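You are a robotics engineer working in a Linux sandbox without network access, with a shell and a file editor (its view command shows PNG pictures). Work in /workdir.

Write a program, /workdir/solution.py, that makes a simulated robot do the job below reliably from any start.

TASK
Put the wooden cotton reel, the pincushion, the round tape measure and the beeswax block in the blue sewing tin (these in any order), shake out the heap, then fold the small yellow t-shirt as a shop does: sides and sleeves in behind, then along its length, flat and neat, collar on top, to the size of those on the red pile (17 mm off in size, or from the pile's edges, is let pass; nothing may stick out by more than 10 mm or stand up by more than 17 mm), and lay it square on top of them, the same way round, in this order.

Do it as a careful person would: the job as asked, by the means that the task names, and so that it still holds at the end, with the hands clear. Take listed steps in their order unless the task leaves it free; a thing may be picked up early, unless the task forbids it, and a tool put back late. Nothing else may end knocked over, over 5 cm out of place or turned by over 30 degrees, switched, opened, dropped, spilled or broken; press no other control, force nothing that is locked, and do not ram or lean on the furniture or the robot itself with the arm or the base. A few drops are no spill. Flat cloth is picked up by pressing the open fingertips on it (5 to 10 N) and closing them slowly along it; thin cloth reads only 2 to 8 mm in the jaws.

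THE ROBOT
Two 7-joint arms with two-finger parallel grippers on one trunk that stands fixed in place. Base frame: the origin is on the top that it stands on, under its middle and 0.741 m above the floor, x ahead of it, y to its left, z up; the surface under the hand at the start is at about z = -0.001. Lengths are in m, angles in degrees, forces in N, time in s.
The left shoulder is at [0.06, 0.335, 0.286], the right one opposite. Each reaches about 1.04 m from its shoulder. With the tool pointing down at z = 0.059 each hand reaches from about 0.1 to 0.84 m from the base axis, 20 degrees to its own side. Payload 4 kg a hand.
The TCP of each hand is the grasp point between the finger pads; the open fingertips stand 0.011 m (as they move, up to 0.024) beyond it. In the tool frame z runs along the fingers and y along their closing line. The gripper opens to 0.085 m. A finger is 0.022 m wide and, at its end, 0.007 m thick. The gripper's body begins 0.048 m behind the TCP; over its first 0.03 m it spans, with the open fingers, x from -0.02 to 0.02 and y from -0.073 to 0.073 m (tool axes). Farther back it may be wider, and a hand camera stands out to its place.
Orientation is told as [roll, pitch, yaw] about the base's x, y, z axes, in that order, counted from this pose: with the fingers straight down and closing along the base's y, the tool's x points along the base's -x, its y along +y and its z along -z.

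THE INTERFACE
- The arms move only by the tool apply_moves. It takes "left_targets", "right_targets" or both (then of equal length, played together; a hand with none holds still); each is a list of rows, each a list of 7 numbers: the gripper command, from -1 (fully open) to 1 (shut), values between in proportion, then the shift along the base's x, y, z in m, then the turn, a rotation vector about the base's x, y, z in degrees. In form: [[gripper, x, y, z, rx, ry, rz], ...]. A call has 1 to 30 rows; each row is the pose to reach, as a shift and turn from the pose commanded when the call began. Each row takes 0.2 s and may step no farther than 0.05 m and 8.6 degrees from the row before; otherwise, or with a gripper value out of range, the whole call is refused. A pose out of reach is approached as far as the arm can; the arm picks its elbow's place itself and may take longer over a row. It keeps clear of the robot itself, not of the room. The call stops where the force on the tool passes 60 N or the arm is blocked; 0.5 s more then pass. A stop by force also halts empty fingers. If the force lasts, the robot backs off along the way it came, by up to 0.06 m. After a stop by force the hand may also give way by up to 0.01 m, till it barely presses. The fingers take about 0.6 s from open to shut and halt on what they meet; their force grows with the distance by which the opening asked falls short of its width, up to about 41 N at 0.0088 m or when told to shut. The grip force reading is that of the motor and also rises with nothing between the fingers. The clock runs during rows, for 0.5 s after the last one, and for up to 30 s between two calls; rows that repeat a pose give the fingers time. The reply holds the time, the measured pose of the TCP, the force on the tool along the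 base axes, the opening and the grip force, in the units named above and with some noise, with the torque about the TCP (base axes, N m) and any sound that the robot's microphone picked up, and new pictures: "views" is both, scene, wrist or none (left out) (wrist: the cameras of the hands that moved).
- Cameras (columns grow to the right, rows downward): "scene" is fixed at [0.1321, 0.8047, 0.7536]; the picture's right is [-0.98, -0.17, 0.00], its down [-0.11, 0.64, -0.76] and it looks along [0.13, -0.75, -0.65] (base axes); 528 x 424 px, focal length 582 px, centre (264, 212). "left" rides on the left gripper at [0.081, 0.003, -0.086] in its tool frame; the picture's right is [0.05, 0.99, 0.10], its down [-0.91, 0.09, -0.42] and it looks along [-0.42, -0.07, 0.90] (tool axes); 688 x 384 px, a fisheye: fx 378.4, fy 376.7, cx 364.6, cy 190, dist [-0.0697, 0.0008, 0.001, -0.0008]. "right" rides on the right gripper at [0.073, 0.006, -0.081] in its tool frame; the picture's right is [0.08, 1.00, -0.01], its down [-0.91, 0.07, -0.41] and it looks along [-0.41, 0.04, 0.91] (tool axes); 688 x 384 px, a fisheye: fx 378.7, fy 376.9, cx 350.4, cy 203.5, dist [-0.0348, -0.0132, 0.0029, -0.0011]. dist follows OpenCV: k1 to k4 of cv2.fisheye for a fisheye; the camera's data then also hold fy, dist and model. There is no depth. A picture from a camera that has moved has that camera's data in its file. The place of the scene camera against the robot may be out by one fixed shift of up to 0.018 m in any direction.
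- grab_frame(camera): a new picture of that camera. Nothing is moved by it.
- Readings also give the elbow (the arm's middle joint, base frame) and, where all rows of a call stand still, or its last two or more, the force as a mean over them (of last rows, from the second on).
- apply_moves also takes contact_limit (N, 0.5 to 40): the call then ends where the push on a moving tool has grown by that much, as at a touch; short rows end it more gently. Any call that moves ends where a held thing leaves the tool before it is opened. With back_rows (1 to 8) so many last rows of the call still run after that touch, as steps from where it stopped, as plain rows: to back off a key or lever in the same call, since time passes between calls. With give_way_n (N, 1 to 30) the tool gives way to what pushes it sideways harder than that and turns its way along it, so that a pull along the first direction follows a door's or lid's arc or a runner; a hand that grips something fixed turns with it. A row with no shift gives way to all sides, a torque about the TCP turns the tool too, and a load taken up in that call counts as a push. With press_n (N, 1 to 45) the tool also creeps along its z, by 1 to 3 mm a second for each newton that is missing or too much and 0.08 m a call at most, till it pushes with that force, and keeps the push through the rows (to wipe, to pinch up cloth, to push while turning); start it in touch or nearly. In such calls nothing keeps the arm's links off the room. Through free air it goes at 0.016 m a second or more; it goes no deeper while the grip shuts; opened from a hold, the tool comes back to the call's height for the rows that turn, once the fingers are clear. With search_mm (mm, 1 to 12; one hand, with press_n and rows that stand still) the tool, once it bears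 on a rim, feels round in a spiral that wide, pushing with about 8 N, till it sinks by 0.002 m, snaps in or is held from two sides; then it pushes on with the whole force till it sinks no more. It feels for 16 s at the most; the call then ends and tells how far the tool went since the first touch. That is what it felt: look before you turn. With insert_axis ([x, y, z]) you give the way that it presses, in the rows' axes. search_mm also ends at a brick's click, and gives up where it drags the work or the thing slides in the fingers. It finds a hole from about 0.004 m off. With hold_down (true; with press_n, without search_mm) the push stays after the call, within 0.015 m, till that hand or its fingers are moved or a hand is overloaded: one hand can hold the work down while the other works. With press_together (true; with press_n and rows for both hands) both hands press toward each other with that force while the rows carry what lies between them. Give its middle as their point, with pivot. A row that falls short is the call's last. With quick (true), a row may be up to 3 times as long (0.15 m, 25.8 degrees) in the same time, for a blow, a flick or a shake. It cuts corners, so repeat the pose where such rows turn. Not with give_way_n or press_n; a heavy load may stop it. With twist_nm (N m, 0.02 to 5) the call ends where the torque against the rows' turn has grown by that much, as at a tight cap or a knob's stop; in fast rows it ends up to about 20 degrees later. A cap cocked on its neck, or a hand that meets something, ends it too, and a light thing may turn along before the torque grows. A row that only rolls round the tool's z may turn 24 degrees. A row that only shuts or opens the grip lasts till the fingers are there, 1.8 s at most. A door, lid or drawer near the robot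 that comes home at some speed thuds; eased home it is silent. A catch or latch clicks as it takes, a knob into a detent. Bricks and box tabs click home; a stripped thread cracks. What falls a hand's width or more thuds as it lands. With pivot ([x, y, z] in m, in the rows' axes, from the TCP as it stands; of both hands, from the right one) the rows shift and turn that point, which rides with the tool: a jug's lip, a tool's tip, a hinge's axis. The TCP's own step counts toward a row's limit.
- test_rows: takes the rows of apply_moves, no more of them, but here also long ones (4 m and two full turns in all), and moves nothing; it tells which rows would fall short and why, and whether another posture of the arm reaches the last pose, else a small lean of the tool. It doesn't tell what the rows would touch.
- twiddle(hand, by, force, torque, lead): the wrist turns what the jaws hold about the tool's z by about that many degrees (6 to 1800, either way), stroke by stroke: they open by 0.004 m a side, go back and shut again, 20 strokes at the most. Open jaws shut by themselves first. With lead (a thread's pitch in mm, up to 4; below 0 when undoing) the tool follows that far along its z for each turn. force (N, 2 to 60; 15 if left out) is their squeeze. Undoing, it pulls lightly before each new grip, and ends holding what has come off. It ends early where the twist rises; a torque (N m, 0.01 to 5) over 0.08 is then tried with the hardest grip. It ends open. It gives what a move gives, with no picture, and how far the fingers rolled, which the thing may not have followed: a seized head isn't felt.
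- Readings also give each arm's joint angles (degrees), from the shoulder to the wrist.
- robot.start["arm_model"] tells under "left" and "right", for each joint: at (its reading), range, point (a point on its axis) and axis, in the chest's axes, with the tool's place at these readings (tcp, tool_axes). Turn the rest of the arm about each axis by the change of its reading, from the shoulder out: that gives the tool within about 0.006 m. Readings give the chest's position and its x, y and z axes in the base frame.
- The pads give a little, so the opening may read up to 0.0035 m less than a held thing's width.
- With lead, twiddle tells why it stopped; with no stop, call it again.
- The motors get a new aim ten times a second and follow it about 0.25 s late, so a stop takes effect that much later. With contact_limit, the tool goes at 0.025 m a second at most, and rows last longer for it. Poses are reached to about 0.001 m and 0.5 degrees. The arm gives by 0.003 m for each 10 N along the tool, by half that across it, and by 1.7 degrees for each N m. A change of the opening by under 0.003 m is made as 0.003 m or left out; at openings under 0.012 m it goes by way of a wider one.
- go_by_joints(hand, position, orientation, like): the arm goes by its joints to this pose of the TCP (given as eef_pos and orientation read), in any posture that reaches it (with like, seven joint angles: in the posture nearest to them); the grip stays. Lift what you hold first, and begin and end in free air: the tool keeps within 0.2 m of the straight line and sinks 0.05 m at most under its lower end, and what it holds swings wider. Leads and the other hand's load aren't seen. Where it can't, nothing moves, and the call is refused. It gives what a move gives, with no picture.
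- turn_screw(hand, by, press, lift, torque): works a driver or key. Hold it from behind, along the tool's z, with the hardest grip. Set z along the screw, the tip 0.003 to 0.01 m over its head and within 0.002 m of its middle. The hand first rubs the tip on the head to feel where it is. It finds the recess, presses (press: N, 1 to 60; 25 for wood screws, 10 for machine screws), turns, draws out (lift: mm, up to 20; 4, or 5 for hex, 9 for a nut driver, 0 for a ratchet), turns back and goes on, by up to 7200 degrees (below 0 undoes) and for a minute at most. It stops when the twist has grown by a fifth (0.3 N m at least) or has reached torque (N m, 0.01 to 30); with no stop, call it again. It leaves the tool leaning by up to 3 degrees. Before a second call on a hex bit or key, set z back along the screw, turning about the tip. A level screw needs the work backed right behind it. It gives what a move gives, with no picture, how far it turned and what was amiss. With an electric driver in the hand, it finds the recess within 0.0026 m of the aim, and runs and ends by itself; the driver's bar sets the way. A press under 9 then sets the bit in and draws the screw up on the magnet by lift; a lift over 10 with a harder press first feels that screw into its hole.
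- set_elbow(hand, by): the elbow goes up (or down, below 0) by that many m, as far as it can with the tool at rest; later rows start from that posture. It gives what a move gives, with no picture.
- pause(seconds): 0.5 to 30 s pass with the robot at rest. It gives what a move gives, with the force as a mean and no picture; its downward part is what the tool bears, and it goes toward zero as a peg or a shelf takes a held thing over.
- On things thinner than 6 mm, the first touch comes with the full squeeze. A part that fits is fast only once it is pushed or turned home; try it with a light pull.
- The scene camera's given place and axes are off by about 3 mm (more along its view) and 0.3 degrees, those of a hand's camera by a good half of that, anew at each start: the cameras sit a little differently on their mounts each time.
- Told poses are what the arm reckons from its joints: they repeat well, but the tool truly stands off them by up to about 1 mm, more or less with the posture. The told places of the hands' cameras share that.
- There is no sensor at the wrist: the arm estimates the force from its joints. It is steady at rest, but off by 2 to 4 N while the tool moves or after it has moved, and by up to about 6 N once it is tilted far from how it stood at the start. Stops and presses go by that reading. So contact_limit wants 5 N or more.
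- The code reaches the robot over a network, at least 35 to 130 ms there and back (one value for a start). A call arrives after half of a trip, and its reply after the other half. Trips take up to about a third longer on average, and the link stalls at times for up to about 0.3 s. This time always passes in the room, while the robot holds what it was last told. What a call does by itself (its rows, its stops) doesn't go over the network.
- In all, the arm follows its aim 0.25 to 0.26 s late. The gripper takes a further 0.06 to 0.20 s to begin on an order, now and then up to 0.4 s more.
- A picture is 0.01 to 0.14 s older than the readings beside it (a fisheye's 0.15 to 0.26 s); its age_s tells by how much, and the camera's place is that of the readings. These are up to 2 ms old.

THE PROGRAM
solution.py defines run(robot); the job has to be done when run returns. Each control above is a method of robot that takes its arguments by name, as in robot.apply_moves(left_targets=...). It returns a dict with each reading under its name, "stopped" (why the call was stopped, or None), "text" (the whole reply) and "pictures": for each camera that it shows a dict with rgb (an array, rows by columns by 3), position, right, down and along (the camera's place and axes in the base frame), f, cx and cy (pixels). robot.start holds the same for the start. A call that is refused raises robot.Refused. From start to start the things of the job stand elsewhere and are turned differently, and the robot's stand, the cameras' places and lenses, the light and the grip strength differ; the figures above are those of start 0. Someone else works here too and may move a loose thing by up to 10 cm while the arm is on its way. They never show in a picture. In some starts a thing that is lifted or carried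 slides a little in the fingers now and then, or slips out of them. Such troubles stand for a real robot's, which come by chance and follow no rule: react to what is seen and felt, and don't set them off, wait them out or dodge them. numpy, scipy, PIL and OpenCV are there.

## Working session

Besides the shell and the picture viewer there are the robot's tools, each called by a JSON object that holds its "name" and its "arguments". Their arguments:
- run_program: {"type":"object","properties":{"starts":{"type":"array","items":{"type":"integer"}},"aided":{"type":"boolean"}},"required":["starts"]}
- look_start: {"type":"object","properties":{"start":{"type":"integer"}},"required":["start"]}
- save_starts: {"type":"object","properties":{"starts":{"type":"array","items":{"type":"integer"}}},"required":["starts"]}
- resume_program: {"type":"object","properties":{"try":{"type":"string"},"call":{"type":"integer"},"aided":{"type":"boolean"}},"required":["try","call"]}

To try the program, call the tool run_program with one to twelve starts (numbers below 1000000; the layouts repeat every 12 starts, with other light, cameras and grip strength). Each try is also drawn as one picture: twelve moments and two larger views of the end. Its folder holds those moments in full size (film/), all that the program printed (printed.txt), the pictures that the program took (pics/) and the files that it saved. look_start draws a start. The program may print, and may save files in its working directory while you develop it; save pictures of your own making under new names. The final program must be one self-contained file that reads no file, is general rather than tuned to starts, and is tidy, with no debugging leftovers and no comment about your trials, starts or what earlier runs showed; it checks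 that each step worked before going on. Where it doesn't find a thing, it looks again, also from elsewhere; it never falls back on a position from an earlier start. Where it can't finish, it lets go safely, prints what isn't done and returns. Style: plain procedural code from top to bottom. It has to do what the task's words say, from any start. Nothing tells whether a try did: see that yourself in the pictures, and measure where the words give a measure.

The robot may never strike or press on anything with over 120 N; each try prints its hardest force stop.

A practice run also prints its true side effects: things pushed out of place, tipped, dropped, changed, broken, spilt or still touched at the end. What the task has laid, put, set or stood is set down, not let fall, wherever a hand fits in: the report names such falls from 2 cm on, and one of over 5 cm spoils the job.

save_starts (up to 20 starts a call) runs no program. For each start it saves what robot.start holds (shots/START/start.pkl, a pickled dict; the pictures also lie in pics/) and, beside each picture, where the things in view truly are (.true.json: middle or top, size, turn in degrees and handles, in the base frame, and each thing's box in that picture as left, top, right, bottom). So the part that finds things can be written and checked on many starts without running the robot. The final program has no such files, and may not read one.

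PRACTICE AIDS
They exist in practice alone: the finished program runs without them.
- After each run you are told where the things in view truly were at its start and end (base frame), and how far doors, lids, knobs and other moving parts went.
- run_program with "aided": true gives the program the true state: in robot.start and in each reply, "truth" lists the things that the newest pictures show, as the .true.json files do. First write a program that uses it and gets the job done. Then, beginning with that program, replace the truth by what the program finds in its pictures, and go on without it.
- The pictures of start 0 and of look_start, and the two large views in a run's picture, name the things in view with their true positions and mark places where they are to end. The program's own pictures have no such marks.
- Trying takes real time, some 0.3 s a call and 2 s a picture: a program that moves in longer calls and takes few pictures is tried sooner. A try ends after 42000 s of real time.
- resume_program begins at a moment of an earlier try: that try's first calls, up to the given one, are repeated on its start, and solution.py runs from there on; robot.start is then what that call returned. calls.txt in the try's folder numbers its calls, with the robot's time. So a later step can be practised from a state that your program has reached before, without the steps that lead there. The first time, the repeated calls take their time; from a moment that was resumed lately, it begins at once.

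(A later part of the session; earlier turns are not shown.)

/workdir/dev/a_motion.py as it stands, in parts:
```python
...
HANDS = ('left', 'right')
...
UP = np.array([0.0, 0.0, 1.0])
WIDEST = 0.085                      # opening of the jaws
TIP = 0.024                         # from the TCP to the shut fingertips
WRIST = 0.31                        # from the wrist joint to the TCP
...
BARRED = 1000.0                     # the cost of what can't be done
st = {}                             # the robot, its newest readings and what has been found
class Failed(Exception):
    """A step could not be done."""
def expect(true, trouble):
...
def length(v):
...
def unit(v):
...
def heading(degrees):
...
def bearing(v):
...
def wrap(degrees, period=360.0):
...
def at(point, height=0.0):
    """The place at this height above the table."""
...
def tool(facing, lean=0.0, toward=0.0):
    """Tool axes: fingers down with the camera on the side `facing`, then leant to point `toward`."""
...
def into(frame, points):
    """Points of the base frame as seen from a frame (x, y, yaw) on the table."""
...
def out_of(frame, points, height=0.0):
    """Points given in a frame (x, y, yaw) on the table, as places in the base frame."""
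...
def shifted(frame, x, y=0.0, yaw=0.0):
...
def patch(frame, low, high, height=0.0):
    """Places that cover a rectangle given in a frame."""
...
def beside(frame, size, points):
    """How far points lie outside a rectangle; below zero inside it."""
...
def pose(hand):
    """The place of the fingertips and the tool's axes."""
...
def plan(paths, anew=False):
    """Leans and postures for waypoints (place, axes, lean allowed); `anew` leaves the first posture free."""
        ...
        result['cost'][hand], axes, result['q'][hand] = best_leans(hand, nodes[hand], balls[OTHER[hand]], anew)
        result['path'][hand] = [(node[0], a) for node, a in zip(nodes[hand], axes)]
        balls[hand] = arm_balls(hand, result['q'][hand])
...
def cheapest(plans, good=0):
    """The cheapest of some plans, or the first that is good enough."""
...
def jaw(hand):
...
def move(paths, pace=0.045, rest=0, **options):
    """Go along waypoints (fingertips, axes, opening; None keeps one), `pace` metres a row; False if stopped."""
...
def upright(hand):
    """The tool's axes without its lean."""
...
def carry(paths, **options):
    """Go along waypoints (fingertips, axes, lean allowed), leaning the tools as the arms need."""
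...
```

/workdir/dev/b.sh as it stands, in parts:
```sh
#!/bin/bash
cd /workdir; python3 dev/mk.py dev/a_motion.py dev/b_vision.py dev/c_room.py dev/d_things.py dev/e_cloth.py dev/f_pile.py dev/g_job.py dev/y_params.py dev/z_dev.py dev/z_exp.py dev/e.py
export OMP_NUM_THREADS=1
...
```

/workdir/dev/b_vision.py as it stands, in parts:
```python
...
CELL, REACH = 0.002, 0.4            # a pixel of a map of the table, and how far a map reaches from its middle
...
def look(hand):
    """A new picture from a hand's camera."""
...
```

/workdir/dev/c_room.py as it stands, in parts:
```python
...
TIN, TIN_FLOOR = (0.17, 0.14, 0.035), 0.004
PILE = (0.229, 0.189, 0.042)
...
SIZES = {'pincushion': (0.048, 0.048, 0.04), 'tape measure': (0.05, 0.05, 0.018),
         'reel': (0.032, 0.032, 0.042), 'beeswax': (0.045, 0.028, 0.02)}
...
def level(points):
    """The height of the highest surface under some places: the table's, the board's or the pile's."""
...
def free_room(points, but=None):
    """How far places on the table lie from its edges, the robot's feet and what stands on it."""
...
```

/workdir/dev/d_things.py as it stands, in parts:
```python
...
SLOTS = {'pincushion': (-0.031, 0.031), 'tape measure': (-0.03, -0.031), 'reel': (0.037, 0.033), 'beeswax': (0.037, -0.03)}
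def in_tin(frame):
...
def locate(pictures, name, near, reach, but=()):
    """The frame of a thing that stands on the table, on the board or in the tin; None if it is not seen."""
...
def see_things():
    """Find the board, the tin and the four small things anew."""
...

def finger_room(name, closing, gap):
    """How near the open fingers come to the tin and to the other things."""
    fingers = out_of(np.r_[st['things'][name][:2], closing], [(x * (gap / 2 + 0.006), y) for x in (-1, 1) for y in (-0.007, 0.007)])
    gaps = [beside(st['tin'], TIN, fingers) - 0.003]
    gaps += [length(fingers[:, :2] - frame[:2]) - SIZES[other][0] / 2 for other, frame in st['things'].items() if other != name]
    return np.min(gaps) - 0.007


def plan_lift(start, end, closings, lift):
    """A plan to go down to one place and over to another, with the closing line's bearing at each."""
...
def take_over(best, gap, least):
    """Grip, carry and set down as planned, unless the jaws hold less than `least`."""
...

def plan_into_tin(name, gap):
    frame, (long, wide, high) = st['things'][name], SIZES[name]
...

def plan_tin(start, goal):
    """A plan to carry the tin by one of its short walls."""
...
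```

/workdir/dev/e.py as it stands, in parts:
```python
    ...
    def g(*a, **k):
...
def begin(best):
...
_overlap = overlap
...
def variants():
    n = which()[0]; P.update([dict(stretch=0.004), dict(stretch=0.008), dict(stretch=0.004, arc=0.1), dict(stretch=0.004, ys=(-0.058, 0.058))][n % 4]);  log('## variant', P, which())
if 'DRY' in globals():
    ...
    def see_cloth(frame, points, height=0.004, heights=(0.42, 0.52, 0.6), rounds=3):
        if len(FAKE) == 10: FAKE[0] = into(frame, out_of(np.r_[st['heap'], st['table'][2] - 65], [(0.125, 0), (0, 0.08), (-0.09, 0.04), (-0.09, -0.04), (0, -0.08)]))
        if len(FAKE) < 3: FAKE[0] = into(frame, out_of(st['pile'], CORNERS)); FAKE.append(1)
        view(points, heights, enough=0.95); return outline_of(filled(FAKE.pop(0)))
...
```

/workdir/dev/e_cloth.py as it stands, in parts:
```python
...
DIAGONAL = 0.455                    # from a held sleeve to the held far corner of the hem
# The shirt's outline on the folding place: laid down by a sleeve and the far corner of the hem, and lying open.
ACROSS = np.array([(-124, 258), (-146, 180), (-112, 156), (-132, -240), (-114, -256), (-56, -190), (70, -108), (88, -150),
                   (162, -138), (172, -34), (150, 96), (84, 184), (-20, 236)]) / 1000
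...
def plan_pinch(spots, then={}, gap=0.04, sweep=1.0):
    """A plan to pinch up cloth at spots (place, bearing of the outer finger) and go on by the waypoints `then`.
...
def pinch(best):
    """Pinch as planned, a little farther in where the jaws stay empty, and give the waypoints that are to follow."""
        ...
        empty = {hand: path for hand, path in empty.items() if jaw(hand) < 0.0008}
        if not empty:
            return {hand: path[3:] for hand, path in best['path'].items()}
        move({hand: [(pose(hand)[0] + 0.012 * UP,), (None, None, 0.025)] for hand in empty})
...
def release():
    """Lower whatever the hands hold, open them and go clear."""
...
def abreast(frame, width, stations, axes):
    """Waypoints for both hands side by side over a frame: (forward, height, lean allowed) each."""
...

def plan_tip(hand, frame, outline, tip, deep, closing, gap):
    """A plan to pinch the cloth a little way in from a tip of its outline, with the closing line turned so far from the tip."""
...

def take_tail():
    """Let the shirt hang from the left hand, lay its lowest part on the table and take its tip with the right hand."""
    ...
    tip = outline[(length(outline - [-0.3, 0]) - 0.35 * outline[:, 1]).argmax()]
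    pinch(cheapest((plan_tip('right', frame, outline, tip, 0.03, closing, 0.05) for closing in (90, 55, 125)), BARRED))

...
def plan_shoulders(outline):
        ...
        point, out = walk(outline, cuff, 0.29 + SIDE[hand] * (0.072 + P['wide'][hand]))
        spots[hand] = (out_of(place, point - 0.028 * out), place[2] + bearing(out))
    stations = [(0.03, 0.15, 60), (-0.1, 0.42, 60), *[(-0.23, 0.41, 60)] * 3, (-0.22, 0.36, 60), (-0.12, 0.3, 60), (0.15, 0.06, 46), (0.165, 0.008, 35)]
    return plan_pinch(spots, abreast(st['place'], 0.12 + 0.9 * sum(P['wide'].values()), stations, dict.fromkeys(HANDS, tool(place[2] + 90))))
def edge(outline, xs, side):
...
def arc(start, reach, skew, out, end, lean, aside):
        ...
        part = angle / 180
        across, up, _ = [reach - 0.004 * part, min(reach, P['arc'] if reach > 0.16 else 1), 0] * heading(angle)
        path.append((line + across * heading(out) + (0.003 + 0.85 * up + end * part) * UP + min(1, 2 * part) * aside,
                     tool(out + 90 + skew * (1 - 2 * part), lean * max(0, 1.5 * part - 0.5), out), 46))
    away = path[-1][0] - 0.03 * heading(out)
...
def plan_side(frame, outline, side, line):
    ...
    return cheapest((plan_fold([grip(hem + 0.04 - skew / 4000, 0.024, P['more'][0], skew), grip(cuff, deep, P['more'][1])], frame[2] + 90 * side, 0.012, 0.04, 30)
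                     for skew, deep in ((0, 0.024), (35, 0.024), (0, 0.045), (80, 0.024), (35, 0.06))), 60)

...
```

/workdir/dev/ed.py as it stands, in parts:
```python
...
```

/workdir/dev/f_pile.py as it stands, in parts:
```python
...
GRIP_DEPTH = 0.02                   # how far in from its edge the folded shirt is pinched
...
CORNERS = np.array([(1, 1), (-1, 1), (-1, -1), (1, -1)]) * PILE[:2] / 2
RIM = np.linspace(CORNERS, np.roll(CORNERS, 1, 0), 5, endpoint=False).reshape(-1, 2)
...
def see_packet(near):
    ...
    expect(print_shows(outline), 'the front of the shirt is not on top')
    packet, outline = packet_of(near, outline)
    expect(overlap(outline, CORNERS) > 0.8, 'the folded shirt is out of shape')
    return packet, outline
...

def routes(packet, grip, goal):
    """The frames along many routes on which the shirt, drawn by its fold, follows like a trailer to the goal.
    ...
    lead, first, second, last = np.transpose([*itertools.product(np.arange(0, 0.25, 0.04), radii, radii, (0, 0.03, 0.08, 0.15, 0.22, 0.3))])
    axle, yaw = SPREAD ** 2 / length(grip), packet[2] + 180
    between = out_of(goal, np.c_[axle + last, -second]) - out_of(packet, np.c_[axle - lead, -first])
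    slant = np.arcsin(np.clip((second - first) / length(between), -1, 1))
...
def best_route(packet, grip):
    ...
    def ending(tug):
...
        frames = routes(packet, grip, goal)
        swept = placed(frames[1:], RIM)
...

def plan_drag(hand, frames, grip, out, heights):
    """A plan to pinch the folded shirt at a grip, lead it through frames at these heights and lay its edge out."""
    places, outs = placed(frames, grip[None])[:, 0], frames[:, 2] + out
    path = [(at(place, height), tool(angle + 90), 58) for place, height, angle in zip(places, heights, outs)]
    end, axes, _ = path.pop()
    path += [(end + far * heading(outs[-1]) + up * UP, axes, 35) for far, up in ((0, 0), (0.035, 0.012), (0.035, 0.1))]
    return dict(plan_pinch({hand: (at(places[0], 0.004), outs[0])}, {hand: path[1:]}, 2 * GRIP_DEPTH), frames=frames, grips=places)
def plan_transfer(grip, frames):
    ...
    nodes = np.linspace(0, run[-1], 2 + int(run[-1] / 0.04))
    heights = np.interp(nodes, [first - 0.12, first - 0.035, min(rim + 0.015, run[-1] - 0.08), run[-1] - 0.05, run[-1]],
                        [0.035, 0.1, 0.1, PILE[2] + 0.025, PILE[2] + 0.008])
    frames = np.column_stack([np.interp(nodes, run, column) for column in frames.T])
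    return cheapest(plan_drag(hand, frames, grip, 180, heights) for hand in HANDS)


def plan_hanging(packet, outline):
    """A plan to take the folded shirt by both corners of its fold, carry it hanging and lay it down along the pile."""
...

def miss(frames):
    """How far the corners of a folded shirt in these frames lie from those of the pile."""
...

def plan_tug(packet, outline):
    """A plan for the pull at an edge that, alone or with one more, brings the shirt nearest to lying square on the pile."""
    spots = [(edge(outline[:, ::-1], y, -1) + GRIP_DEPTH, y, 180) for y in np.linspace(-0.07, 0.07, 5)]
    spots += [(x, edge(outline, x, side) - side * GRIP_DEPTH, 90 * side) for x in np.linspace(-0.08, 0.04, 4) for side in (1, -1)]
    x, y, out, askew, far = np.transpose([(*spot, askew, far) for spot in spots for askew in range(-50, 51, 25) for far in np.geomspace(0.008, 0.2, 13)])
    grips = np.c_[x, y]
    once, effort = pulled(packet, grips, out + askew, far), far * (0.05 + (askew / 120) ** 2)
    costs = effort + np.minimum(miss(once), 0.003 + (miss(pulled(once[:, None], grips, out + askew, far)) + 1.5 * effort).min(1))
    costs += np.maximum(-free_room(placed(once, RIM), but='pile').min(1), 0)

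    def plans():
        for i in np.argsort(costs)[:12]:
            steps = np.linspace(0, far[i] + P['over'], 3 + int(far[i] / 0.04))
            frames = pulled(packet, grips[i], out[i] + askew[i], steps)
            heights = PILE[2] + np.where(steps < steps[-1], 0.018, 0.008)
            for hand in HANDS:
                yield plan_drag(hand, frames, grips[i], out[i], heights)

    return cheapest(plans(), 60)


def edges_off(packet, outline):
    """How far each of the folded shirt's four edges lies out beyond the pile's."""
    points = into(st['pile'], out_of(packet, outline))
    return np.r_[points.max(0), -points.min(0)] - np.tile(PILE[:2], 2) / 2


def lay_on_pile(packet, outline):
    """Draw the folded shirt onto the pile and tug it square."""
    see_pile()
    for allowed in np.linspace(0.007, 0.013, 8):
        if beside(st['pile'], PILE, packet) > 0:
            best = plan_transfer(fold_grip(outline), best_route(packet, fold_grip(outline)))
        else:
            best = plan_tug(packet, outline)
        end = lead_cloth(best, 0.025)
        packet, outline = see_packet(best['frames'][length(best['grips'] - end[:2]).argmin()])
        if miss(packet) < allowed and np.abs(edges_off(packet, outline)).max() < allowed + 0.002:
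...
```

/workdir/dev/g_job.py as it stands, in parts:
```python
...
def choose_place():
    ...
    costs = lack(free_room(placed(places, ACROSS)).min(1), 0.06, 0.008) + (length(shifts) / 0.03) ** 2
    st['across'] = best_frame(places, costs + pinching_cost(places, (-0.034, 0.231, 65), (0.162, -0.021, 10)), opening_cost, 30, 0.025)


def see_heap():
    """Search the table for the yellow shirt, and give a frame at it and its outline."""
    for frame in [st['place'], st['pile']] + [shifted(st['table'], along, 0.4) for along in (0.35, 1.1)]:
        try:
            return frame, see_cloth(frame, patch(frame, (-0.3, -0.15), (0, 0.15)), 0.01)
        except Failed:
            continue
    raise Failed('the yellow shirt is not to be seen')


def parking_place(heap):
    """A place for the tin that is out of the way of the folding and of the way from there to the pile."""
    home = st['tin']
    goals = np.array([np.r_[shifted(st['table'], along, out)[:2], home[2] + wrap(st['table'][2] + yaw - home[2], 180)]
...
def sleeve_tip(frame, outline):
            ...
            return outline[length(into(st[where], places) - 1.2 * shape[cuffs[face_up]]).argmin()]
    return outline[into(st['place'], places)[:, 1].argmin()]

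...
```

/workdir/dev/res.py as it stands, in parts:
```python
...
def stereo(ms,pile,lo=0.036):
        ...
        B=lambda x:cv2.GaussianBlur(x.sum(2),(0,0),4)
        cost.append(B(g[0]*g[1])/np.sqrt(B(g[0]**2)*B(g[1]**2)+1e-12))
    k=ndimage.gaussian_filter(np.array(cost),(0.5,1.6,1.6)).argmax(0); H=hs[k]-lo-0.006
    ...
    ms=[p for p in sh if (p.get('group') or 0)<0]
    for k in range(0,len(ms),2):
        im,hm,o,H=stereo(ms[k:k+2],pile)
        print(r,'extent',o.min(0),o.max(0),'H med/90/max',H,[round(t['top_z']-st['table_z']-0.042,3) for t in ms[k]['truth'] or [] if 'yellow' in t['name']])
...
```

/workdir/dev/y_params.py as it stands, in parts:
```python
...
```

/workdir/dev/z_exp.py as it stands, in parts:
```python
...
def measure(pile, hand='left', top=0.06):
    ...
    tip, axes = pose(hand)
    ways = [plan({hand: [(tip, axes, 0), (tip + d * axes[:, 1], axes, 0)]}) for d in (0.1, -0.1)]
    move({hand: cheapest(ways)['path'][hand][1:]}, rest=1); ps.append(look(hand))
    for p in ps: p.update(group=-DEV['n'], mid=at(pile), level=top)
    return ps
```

```bash
cd /workdir && cp -r dev dev_bak2 && python3 - <<'E'
exec(open('dev/ed.py').read())
cut('f_pile',"def plan_hanging","def miss(","")
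sub('a_motion',"[(node[0], a) for node, a in zip(nodes[hand], axes)]","[(node[0] + FINGER / 2 * abs(a[2, 0]) * UP, a) for node, a in zip(nodes[hand], axes)]")
sub('a_motion',"TIP = 0.024  ","FINGER = 0.022                      # width of a finger\nTIP = 0.024  ")
# small things
cut('d_things',"def finger_room","def plan_lift",'''def finger_room(name, closing, gap):
    """How near the open fingers come to the tin and to the other things."""
    fingers = out_of(np.r_[st['things'][name][:2], closing], [(x * (gap / 2 + 0.006), y) for x in (-1, 1) for y in (-0.007, 0.007)])
    gaps = [beside(st['tin'], TIN, fingers) - 0.003]
    gaps += [length(fingers[:, :2] - frame[:2]) - SIZES[other][0] / 2 for other, frame in st['things'].items() if other != name]
    return np.min(gaps) - 0.007


''')
cut('d_things',"def plan_into_tin","def plan_tin(",'''def choose_grip(name, misses):
    """The closing line's bearing and the opening that leave the fingers most room; another one after each miss."""
    yaw, (long, wide, _) = st['things'][name][2], SIZES[name]
    grips = [(yaw + 90, wide + 0.014), (yaw, long + 0.012)]
    if long == wide:
        grips = [(st['tin'][2] + angle, wide + 0.014) for angle in sorted(range(-75, 91, 15), key=abs)]
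    return sorted(grips, key=lambda grip: -min(finger_room(name, *grip), 0.008))[misses % len(grips)]


def plan_into_tin(name, closing):
    frame, high = st['things'][name], SIZES[name][2]
    slots = out_of(st['tin'], np.array([(1, 1), (1, -1), (-1, 1), (-1, -1)]) * SLOTS[name], level(st['tin']) + TIN_FLOOR)
    slot = max(slots, key=lambda slot: min([0.055] + [length(slot[:2] - other[:2]) for other in st['things'].values() if in_tin(other)]))
    above = (0.002 if high < 0.03 else 0.006) * UP
    return plan_lift(at(frame, level(frame)) + above, slot + above, (closing, closing + wrap(st['tin'][2] - closing, 180)), 0.048)


def put_in_tin(name, closing, gap):
    """Go above a thing, see whether it is still there, and carry it to a free quarter of the tin."""
    best = plan_into_tin(name, closing)
    begin(best)
    frame = locate([look(*best['path'])], name, st['things'][name], 0.012)
    if frame is not None:
        st['things'][name] = frame
        take_over(plan_into_tin(name, closing), gap, 0.01)


def fill_tin():
    tried = []
    for _ in range(16):
        see_things()
        outside = [name for name in SIZES if not in_tin(st['things'][name])]
        if not outside:
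            return
        name = min(outside, key=tried.count)
        put_in_tin(name, *choose_grip(name, tried.count(name)))
        tried.append(name)
    raise Failed('not in the tin: ' + ', '.join(outside))


''')
# cloth
cut('e_cloth',"ACROSS = ","OPEN = ",'''ACROSS = np.array([(-124, 262), (-146, 184), (-110, 160), (-130, -236), (-112, -252), (-54, -184), (76, -100), (96, -142),
                   (172, -130), (180, -26), (154, 102), (86, 190), (-20, 240)]) / 1000
''')
sub('e_cloth',"        spots[hand] = (out_of(place, point - 0.028 * out), place[2] + bearing(out))\n",
"""        ways = [(out_of(place, point - 0.028 * out), place[2] + bearing(out) + skew) for skew in (0, 25, -25, 45, -45)]
        spots[hand] = cheapest((dict(plan_pinch({hand: way}), way=way) for way in ways), 15)['way']
""")
sub('g_job',"(-0.034, 0.231, 65), (0.162, -0.021, 10)","(-0.058, 0.235, 82, 57), (0.17, -0.008, 12, -13)")
sub('e_cloth',"        if not empty:\n","        expect(all(jaw(hand) < 0.017 for hand in best['path']), 'the fingers hold more than cloth')\n        if not empty:\n")
sub('e_cloth',"skew * (1 - 2 * part)","skew * (1 - P['mirror'] * part)")
sub('e_cloth',"(80, 0.024), (35, 0.06))","(55, 0.024), (80, 0.024), (35, 0.06))")
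cut('e_cloth',"def plan_tip(","def take_tail",'''def plan_tip(hand, frame, outline, tip, deep, closings, then=((0.0, 0.37, 60), (0.17, 0.29, 60), (-0.11, 0.04, 46))):
    """A plan to pinch the cloth a little way in from a tip of its outline, with the closing line turned from it by one of some angles."""
    inward = unit(outline[length(outline - tip) < 0.05].mean(0) - tip)
    return cheapest((plan_pinch({hand: (out_of(frame, tip + deep * inward), closing)},
                                abreast(st['across'], DIAGONAL, then, dict.fromkeys(HANDS, tool(closing + 90))), 0.02 + deep, sweep=0)
                     for closing in frame[2] + bearing(inward) + np.array(closings)), BARRED)


def take_tip(frame, outline, tip):
    """Take a tip of the cloth with the left hand; where that is out of its reach, the right hand draws it nearer first."""
    deep, closings = 0.035 if level(out_of(frame, outline)) == PILE[2] else 0.018, (0, 45, -45, 90)
    best = plan_tip('left', frame, outline, tip, deep, closings)
    if best['cost'] >= BARRED:
        pinch(plan_tip('right', frame, outline, tip, deep, closings, then=()))
        frame, (start, _), axes = st['place'], pose('right'), upright('right')
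        carry({'right': [(start + 0.12 * UP, axes, 60), (at(frame, 0.12), axes, 60)]})
        release()
        outline = see_cloth(frame, patch(frame, (-0.12, -0.12), (0.12, 0.12)), 0.01, rounds=1)
        best = plan_tip('left', frame, outline, outline[length(outline).argmin()], 0.018, closings)
    pinch(best)


''')
sub('e_cloth',"    pinch(cheapest((plan_tip('right', frame, outline, tip, 0.03, closing, 0.05) for closing in (90, 55, 125)), BARRED))","    pinch(plan_tip('right', frame, outline, tip, 0.03, (90, 55, 125, 20)))")
# pile
sub('f_pile',"SPREAD = 0.064                      # how far from its middle the folded shirt rubs on the table, on average\n","SPREAD = 0.08                       # how far from its middle the folded shirt rubs on what it lies on, on average\nAXLE = 0.044                        # how far behind its middle it turns when it is trailed\n")
sub('f_pile',"def routes(packet, grip, goal):","def routes(packet, goal):")
sub('f_pile',"    axle, yaw = SPREAD ** 2 / length(grip), packet[2] + 180\n","    yaw = packet[2] + 180\n")
s=open('dev/f_pile.py').read(); import re; open('dev/f_pile.py','w').write(re.sub(r'\baxle\b','AXLE',s))
sub('f_pile',"""        goal = pulled(st['pile'], grip + [0, 0.07 * np.sign(tug)], 180, -abs(tug))
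        frames = routes(packet, grip, goal)""","""        frames = routes(packet, pulled(st['pile'], grip + [0, 0.07 * np.sign(tug)], 180 + P['way'] * np.sign(tug), -max(abs(tug), P['short'])))""")
sub('f_pile',"""    end, axes, _ = path.pop()
    path += [(end + far * heading(outs[-1]) + up * UP, axes, 35) for far, up in ((0, 0), (0.035, 0.012), (0.035, 0.1))]""",
"""    end, axes, _ = path.pop()
    path += [(end + far * heading(outs[-1]) + up * UP, axes, 35) for far, up in ((0, 0), (0, -0.008), (0.035, 0.004), (0.035, 0.1))]""")
sub('f_pile',"min(rim + 0.015, run[-1] - 0.08), run[-1] - 0.05, run[-1]],\n                        [0.035, 0.1, 0.1, PILE[2] + 0.025, PILE[2] + 0.008])","min(rim + 0.015, run[-1] - 0.06), run[-1]], [0.035, 0.1, 0.1, PILE[2] + 0.02])")
cut('f_pile',"def plan_tug(",None,'''def plan_tug(packet, outline):
    """A plan for the pull at the fold that, alone or with one more, brings the shirt nearest to lying square on the pile."""
    y, askew, far = np.transpose([*itertools.product(np.linspace(-0.068, 0.068, 5), range(-60, 61, 12), np.geomspace(0.005, 0.2, 24))])
    grips = np.c_[np.full_like(y, outline[:, 0].min() + GRIP_DEPTH), y]
    once, effort = pulled(packet, grips, 180 + askew, far), far * (0.05 + (askew / 160) ** 2 + (y / 0.3) ** 2)
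    costs = effort + np.maximum(-free_room(placed(once, RIM), but='pile').min(1), 0)
    onward = [(miss(pulled(frame, grips[::2], 180 + askew[::2], far[::2])) + 1.5 * effort[::2]).min() for frame in once]
    costs += np.minimum(miss(once), 0.004 + np.array(onward))

    def plans():
        for i in np.argsort(costs)[:12]:
            grip = np.array([edge(outline[:, ::-1], y[i], -1) + GRIP_DEPTH, y[i]])
            frames = pulled(packet, grip, 180 + askew[i], np.linspace(0, far[i] + P['over'], 3 + int(far[i] / 0.04)))
            for hand in HANDS:
                yield dict(plan_drag(hand, frames, grip, [PILE[2] + 0.02] * len(frames)), gain=miss(packet) - costs[i])

    return cheapest(plans(), 60)


def edges_off(packet, outline):
    """How far each of the folded shirt's four edges lies out beyond the pile's."""
    points = into(st['pile'], out_of(packet, outline))
    return np.r_[points.max(0), -points.min(0)] - np.tile(PILE[:2], 2) / 2


def lay_on_pile(packet, outline):
    """Draw the folded shirt onto the pile and tug it square."""
    see_pile()
    for _ in range(7):
        if beside(st['pile'], PILE, packet) > 0:
            best = plan_transfer(fold_grip(outline), best_route(packet, fold_grip(outline)))
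        elif np.abs(edges_off(packet, outline) + 0.002).max() < 0.009 or (best := plan_tug(packet, outline))['gain'] < 0.002:
            break
        end = lead_cloth(best, 0.025)
        packet, outline = see_packet(best['frames'][length(best['grips'] - end[:2]).argmin()])
    expect(np.abs(edges_off(packet, outline) + 0.002).max() < P['final'], 'the shirt does not lie square on the pile')
''')
sub('f_pile',"def plan_drag(hand, frames, grip, out, heights):","def plan_drag(hand, frames, grip, heights):")
sub('f_pile',"frames[:, 2] + out\n","frames[:, 2] + 180\n")
sub('f_pile',"plan_drag(hand, frames, grip, 180, heights)","plan_drag(hand, frames, grip, heights)")
sub('f_pile',"""    packet, outline = packet_of(near, outline)
""","""    rough = max((np.r_[outline.mean(0), yaw] for yaw in range(-40, 41, 5)), key=lambda frame: _overlap(into(frame, outline), CORNERS))
    packet, outline = packet_of(shifted(near, *rough), into(rough, outline))
""")
cut('g_job',"def see_heap","def parking_place",'''def see_heap():
    """Search the table for the yellow shirt, and give a frame at it and its outline."""
    for frame in [st['place'], st['pile']] + [shifted(st['table'], along, 0.4) for along in (0.35, 1.1)]:
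        with contextlib.suppress(Failed):
            outline = see_cloth(frame, patch(frame, (-0.3, -0.15), (0, 0.15)), 0.01)
            middle = shifted(frame, *outline.mean(0))
            if level(middle) < PILE[2] and np.abs(outline).max() < REACH - 0.01:
                return frame, outline
            return middle, see_cloth(middle, patch(middle, (-0.15, -0.15), (0.15, 0.15)), level(middle) + 0.01)
    raise Failed('the yellow shirt is not to be seen')


''')
sub('g_job',"    return outline[into(st['place'], places)[:, 1].argmin()]","    return outline[(length(outline - outline.mean(0)) - into(st['place'], places) @ [0.1, 0.3]).argmax()]")
open('dev/y_params.py','w').write("P = dict(wide={'left': 0.12, 'right': 0.1}, high=0.15, more=(0.003, 0.005), ys=(-0.068, 0.068), deep=0.04, tries=2, stretch=0.007, over=0.011, mirror=2, way=0, short=0.06, final=0.1)\n_overlap = overlap\n")
sub('e_cloth',"min(reach, P['arc'] if reach > 0.16 else 1)","reach")
cut('e',"P.update([dict(stretch=0.004)","log('## variant'","P.update({16: dict(mirror=1), 28: dict(mirror=0), 19: dict(way=25), 11: dict(way=25)}.get(n, {})); ")
sub('e',"FAKE[0] = into(frame, out_of(st['pile'], CORNERS)); FAKE.append(1)","FAKE[0] = into(frame, out_of(st['pile'], CORNERS)); FAKE.append(1)")
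cut('z_exp',"    ways = [plan({hand: [(tip, axes, 0), (tip + d","    for p in ps: p.update(group=-","""    for k in (1, 0):
        ways = [plan({hand: [(*pose(hand), 0), (tip + d * unit(axes[:, k] * [1, 1, 0]), axes, 0)]}) for d in (0.08, -0.08)]
        move({hand: cheapest(ways)['path'][hand][1:]}, rest=1); ps.append(look(hand))
""")
E
python3 - <<'E'
s=open('/workdir/dev/res.py').read()
s=s.replace("cost.append(B(g[0]*g[1])/np.sqrt(B(g[0]**2)*B(g[1]**2)+1e-12))","cost.append(sum(B(a*b)/np.sqrt(B(a**2)*B(b**2)+1e-12) for a,b in itertools.combinations(g,2)))")
s=s.replace("range(0,len(ms),2)","range(0,len(ms),3)").replace("ms[k:k+2]","ms[k:k+3]")
open('/workdir/dev/res.py','w').write(s)
E
time dev/b.sh 0 1 2 3 4 5 6 7 9 10 11 19
```

```text
0:  t 294.9 
1:  t 296.9 
2:  t 340.9 
3:  t 301.7 
4:  t 321.7 
5:  t 311.3 
6:  t 276.3 
7:  t 271.4 cost 1030 fold;Starting again with the shirt: the arms do not reach;Starting again with the shirt: the shirt is still tangled; run; main; job; put_shirt_away;Failed: the shirt could not be folded;

9:  t 324.5 
10:  t 285.5 
11:  t 204.6 Starting again with the shirt: the shirt is still tangled;Starting again with the shirt: the shirt is still tangled; run; main; job; put_shirt_away;Failed: the shirt could not be folded;

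19:  t 251.4 cost 1030 fold;Starting again with the shirt: the arms do not reach;Starting again with the shirt: the shirt is still tangled; run; main; job; put_shirt_away;Failed: the shirt could not be folded;

real	2m17.353s
user	4m5.282s
sys	0m10.244s
```

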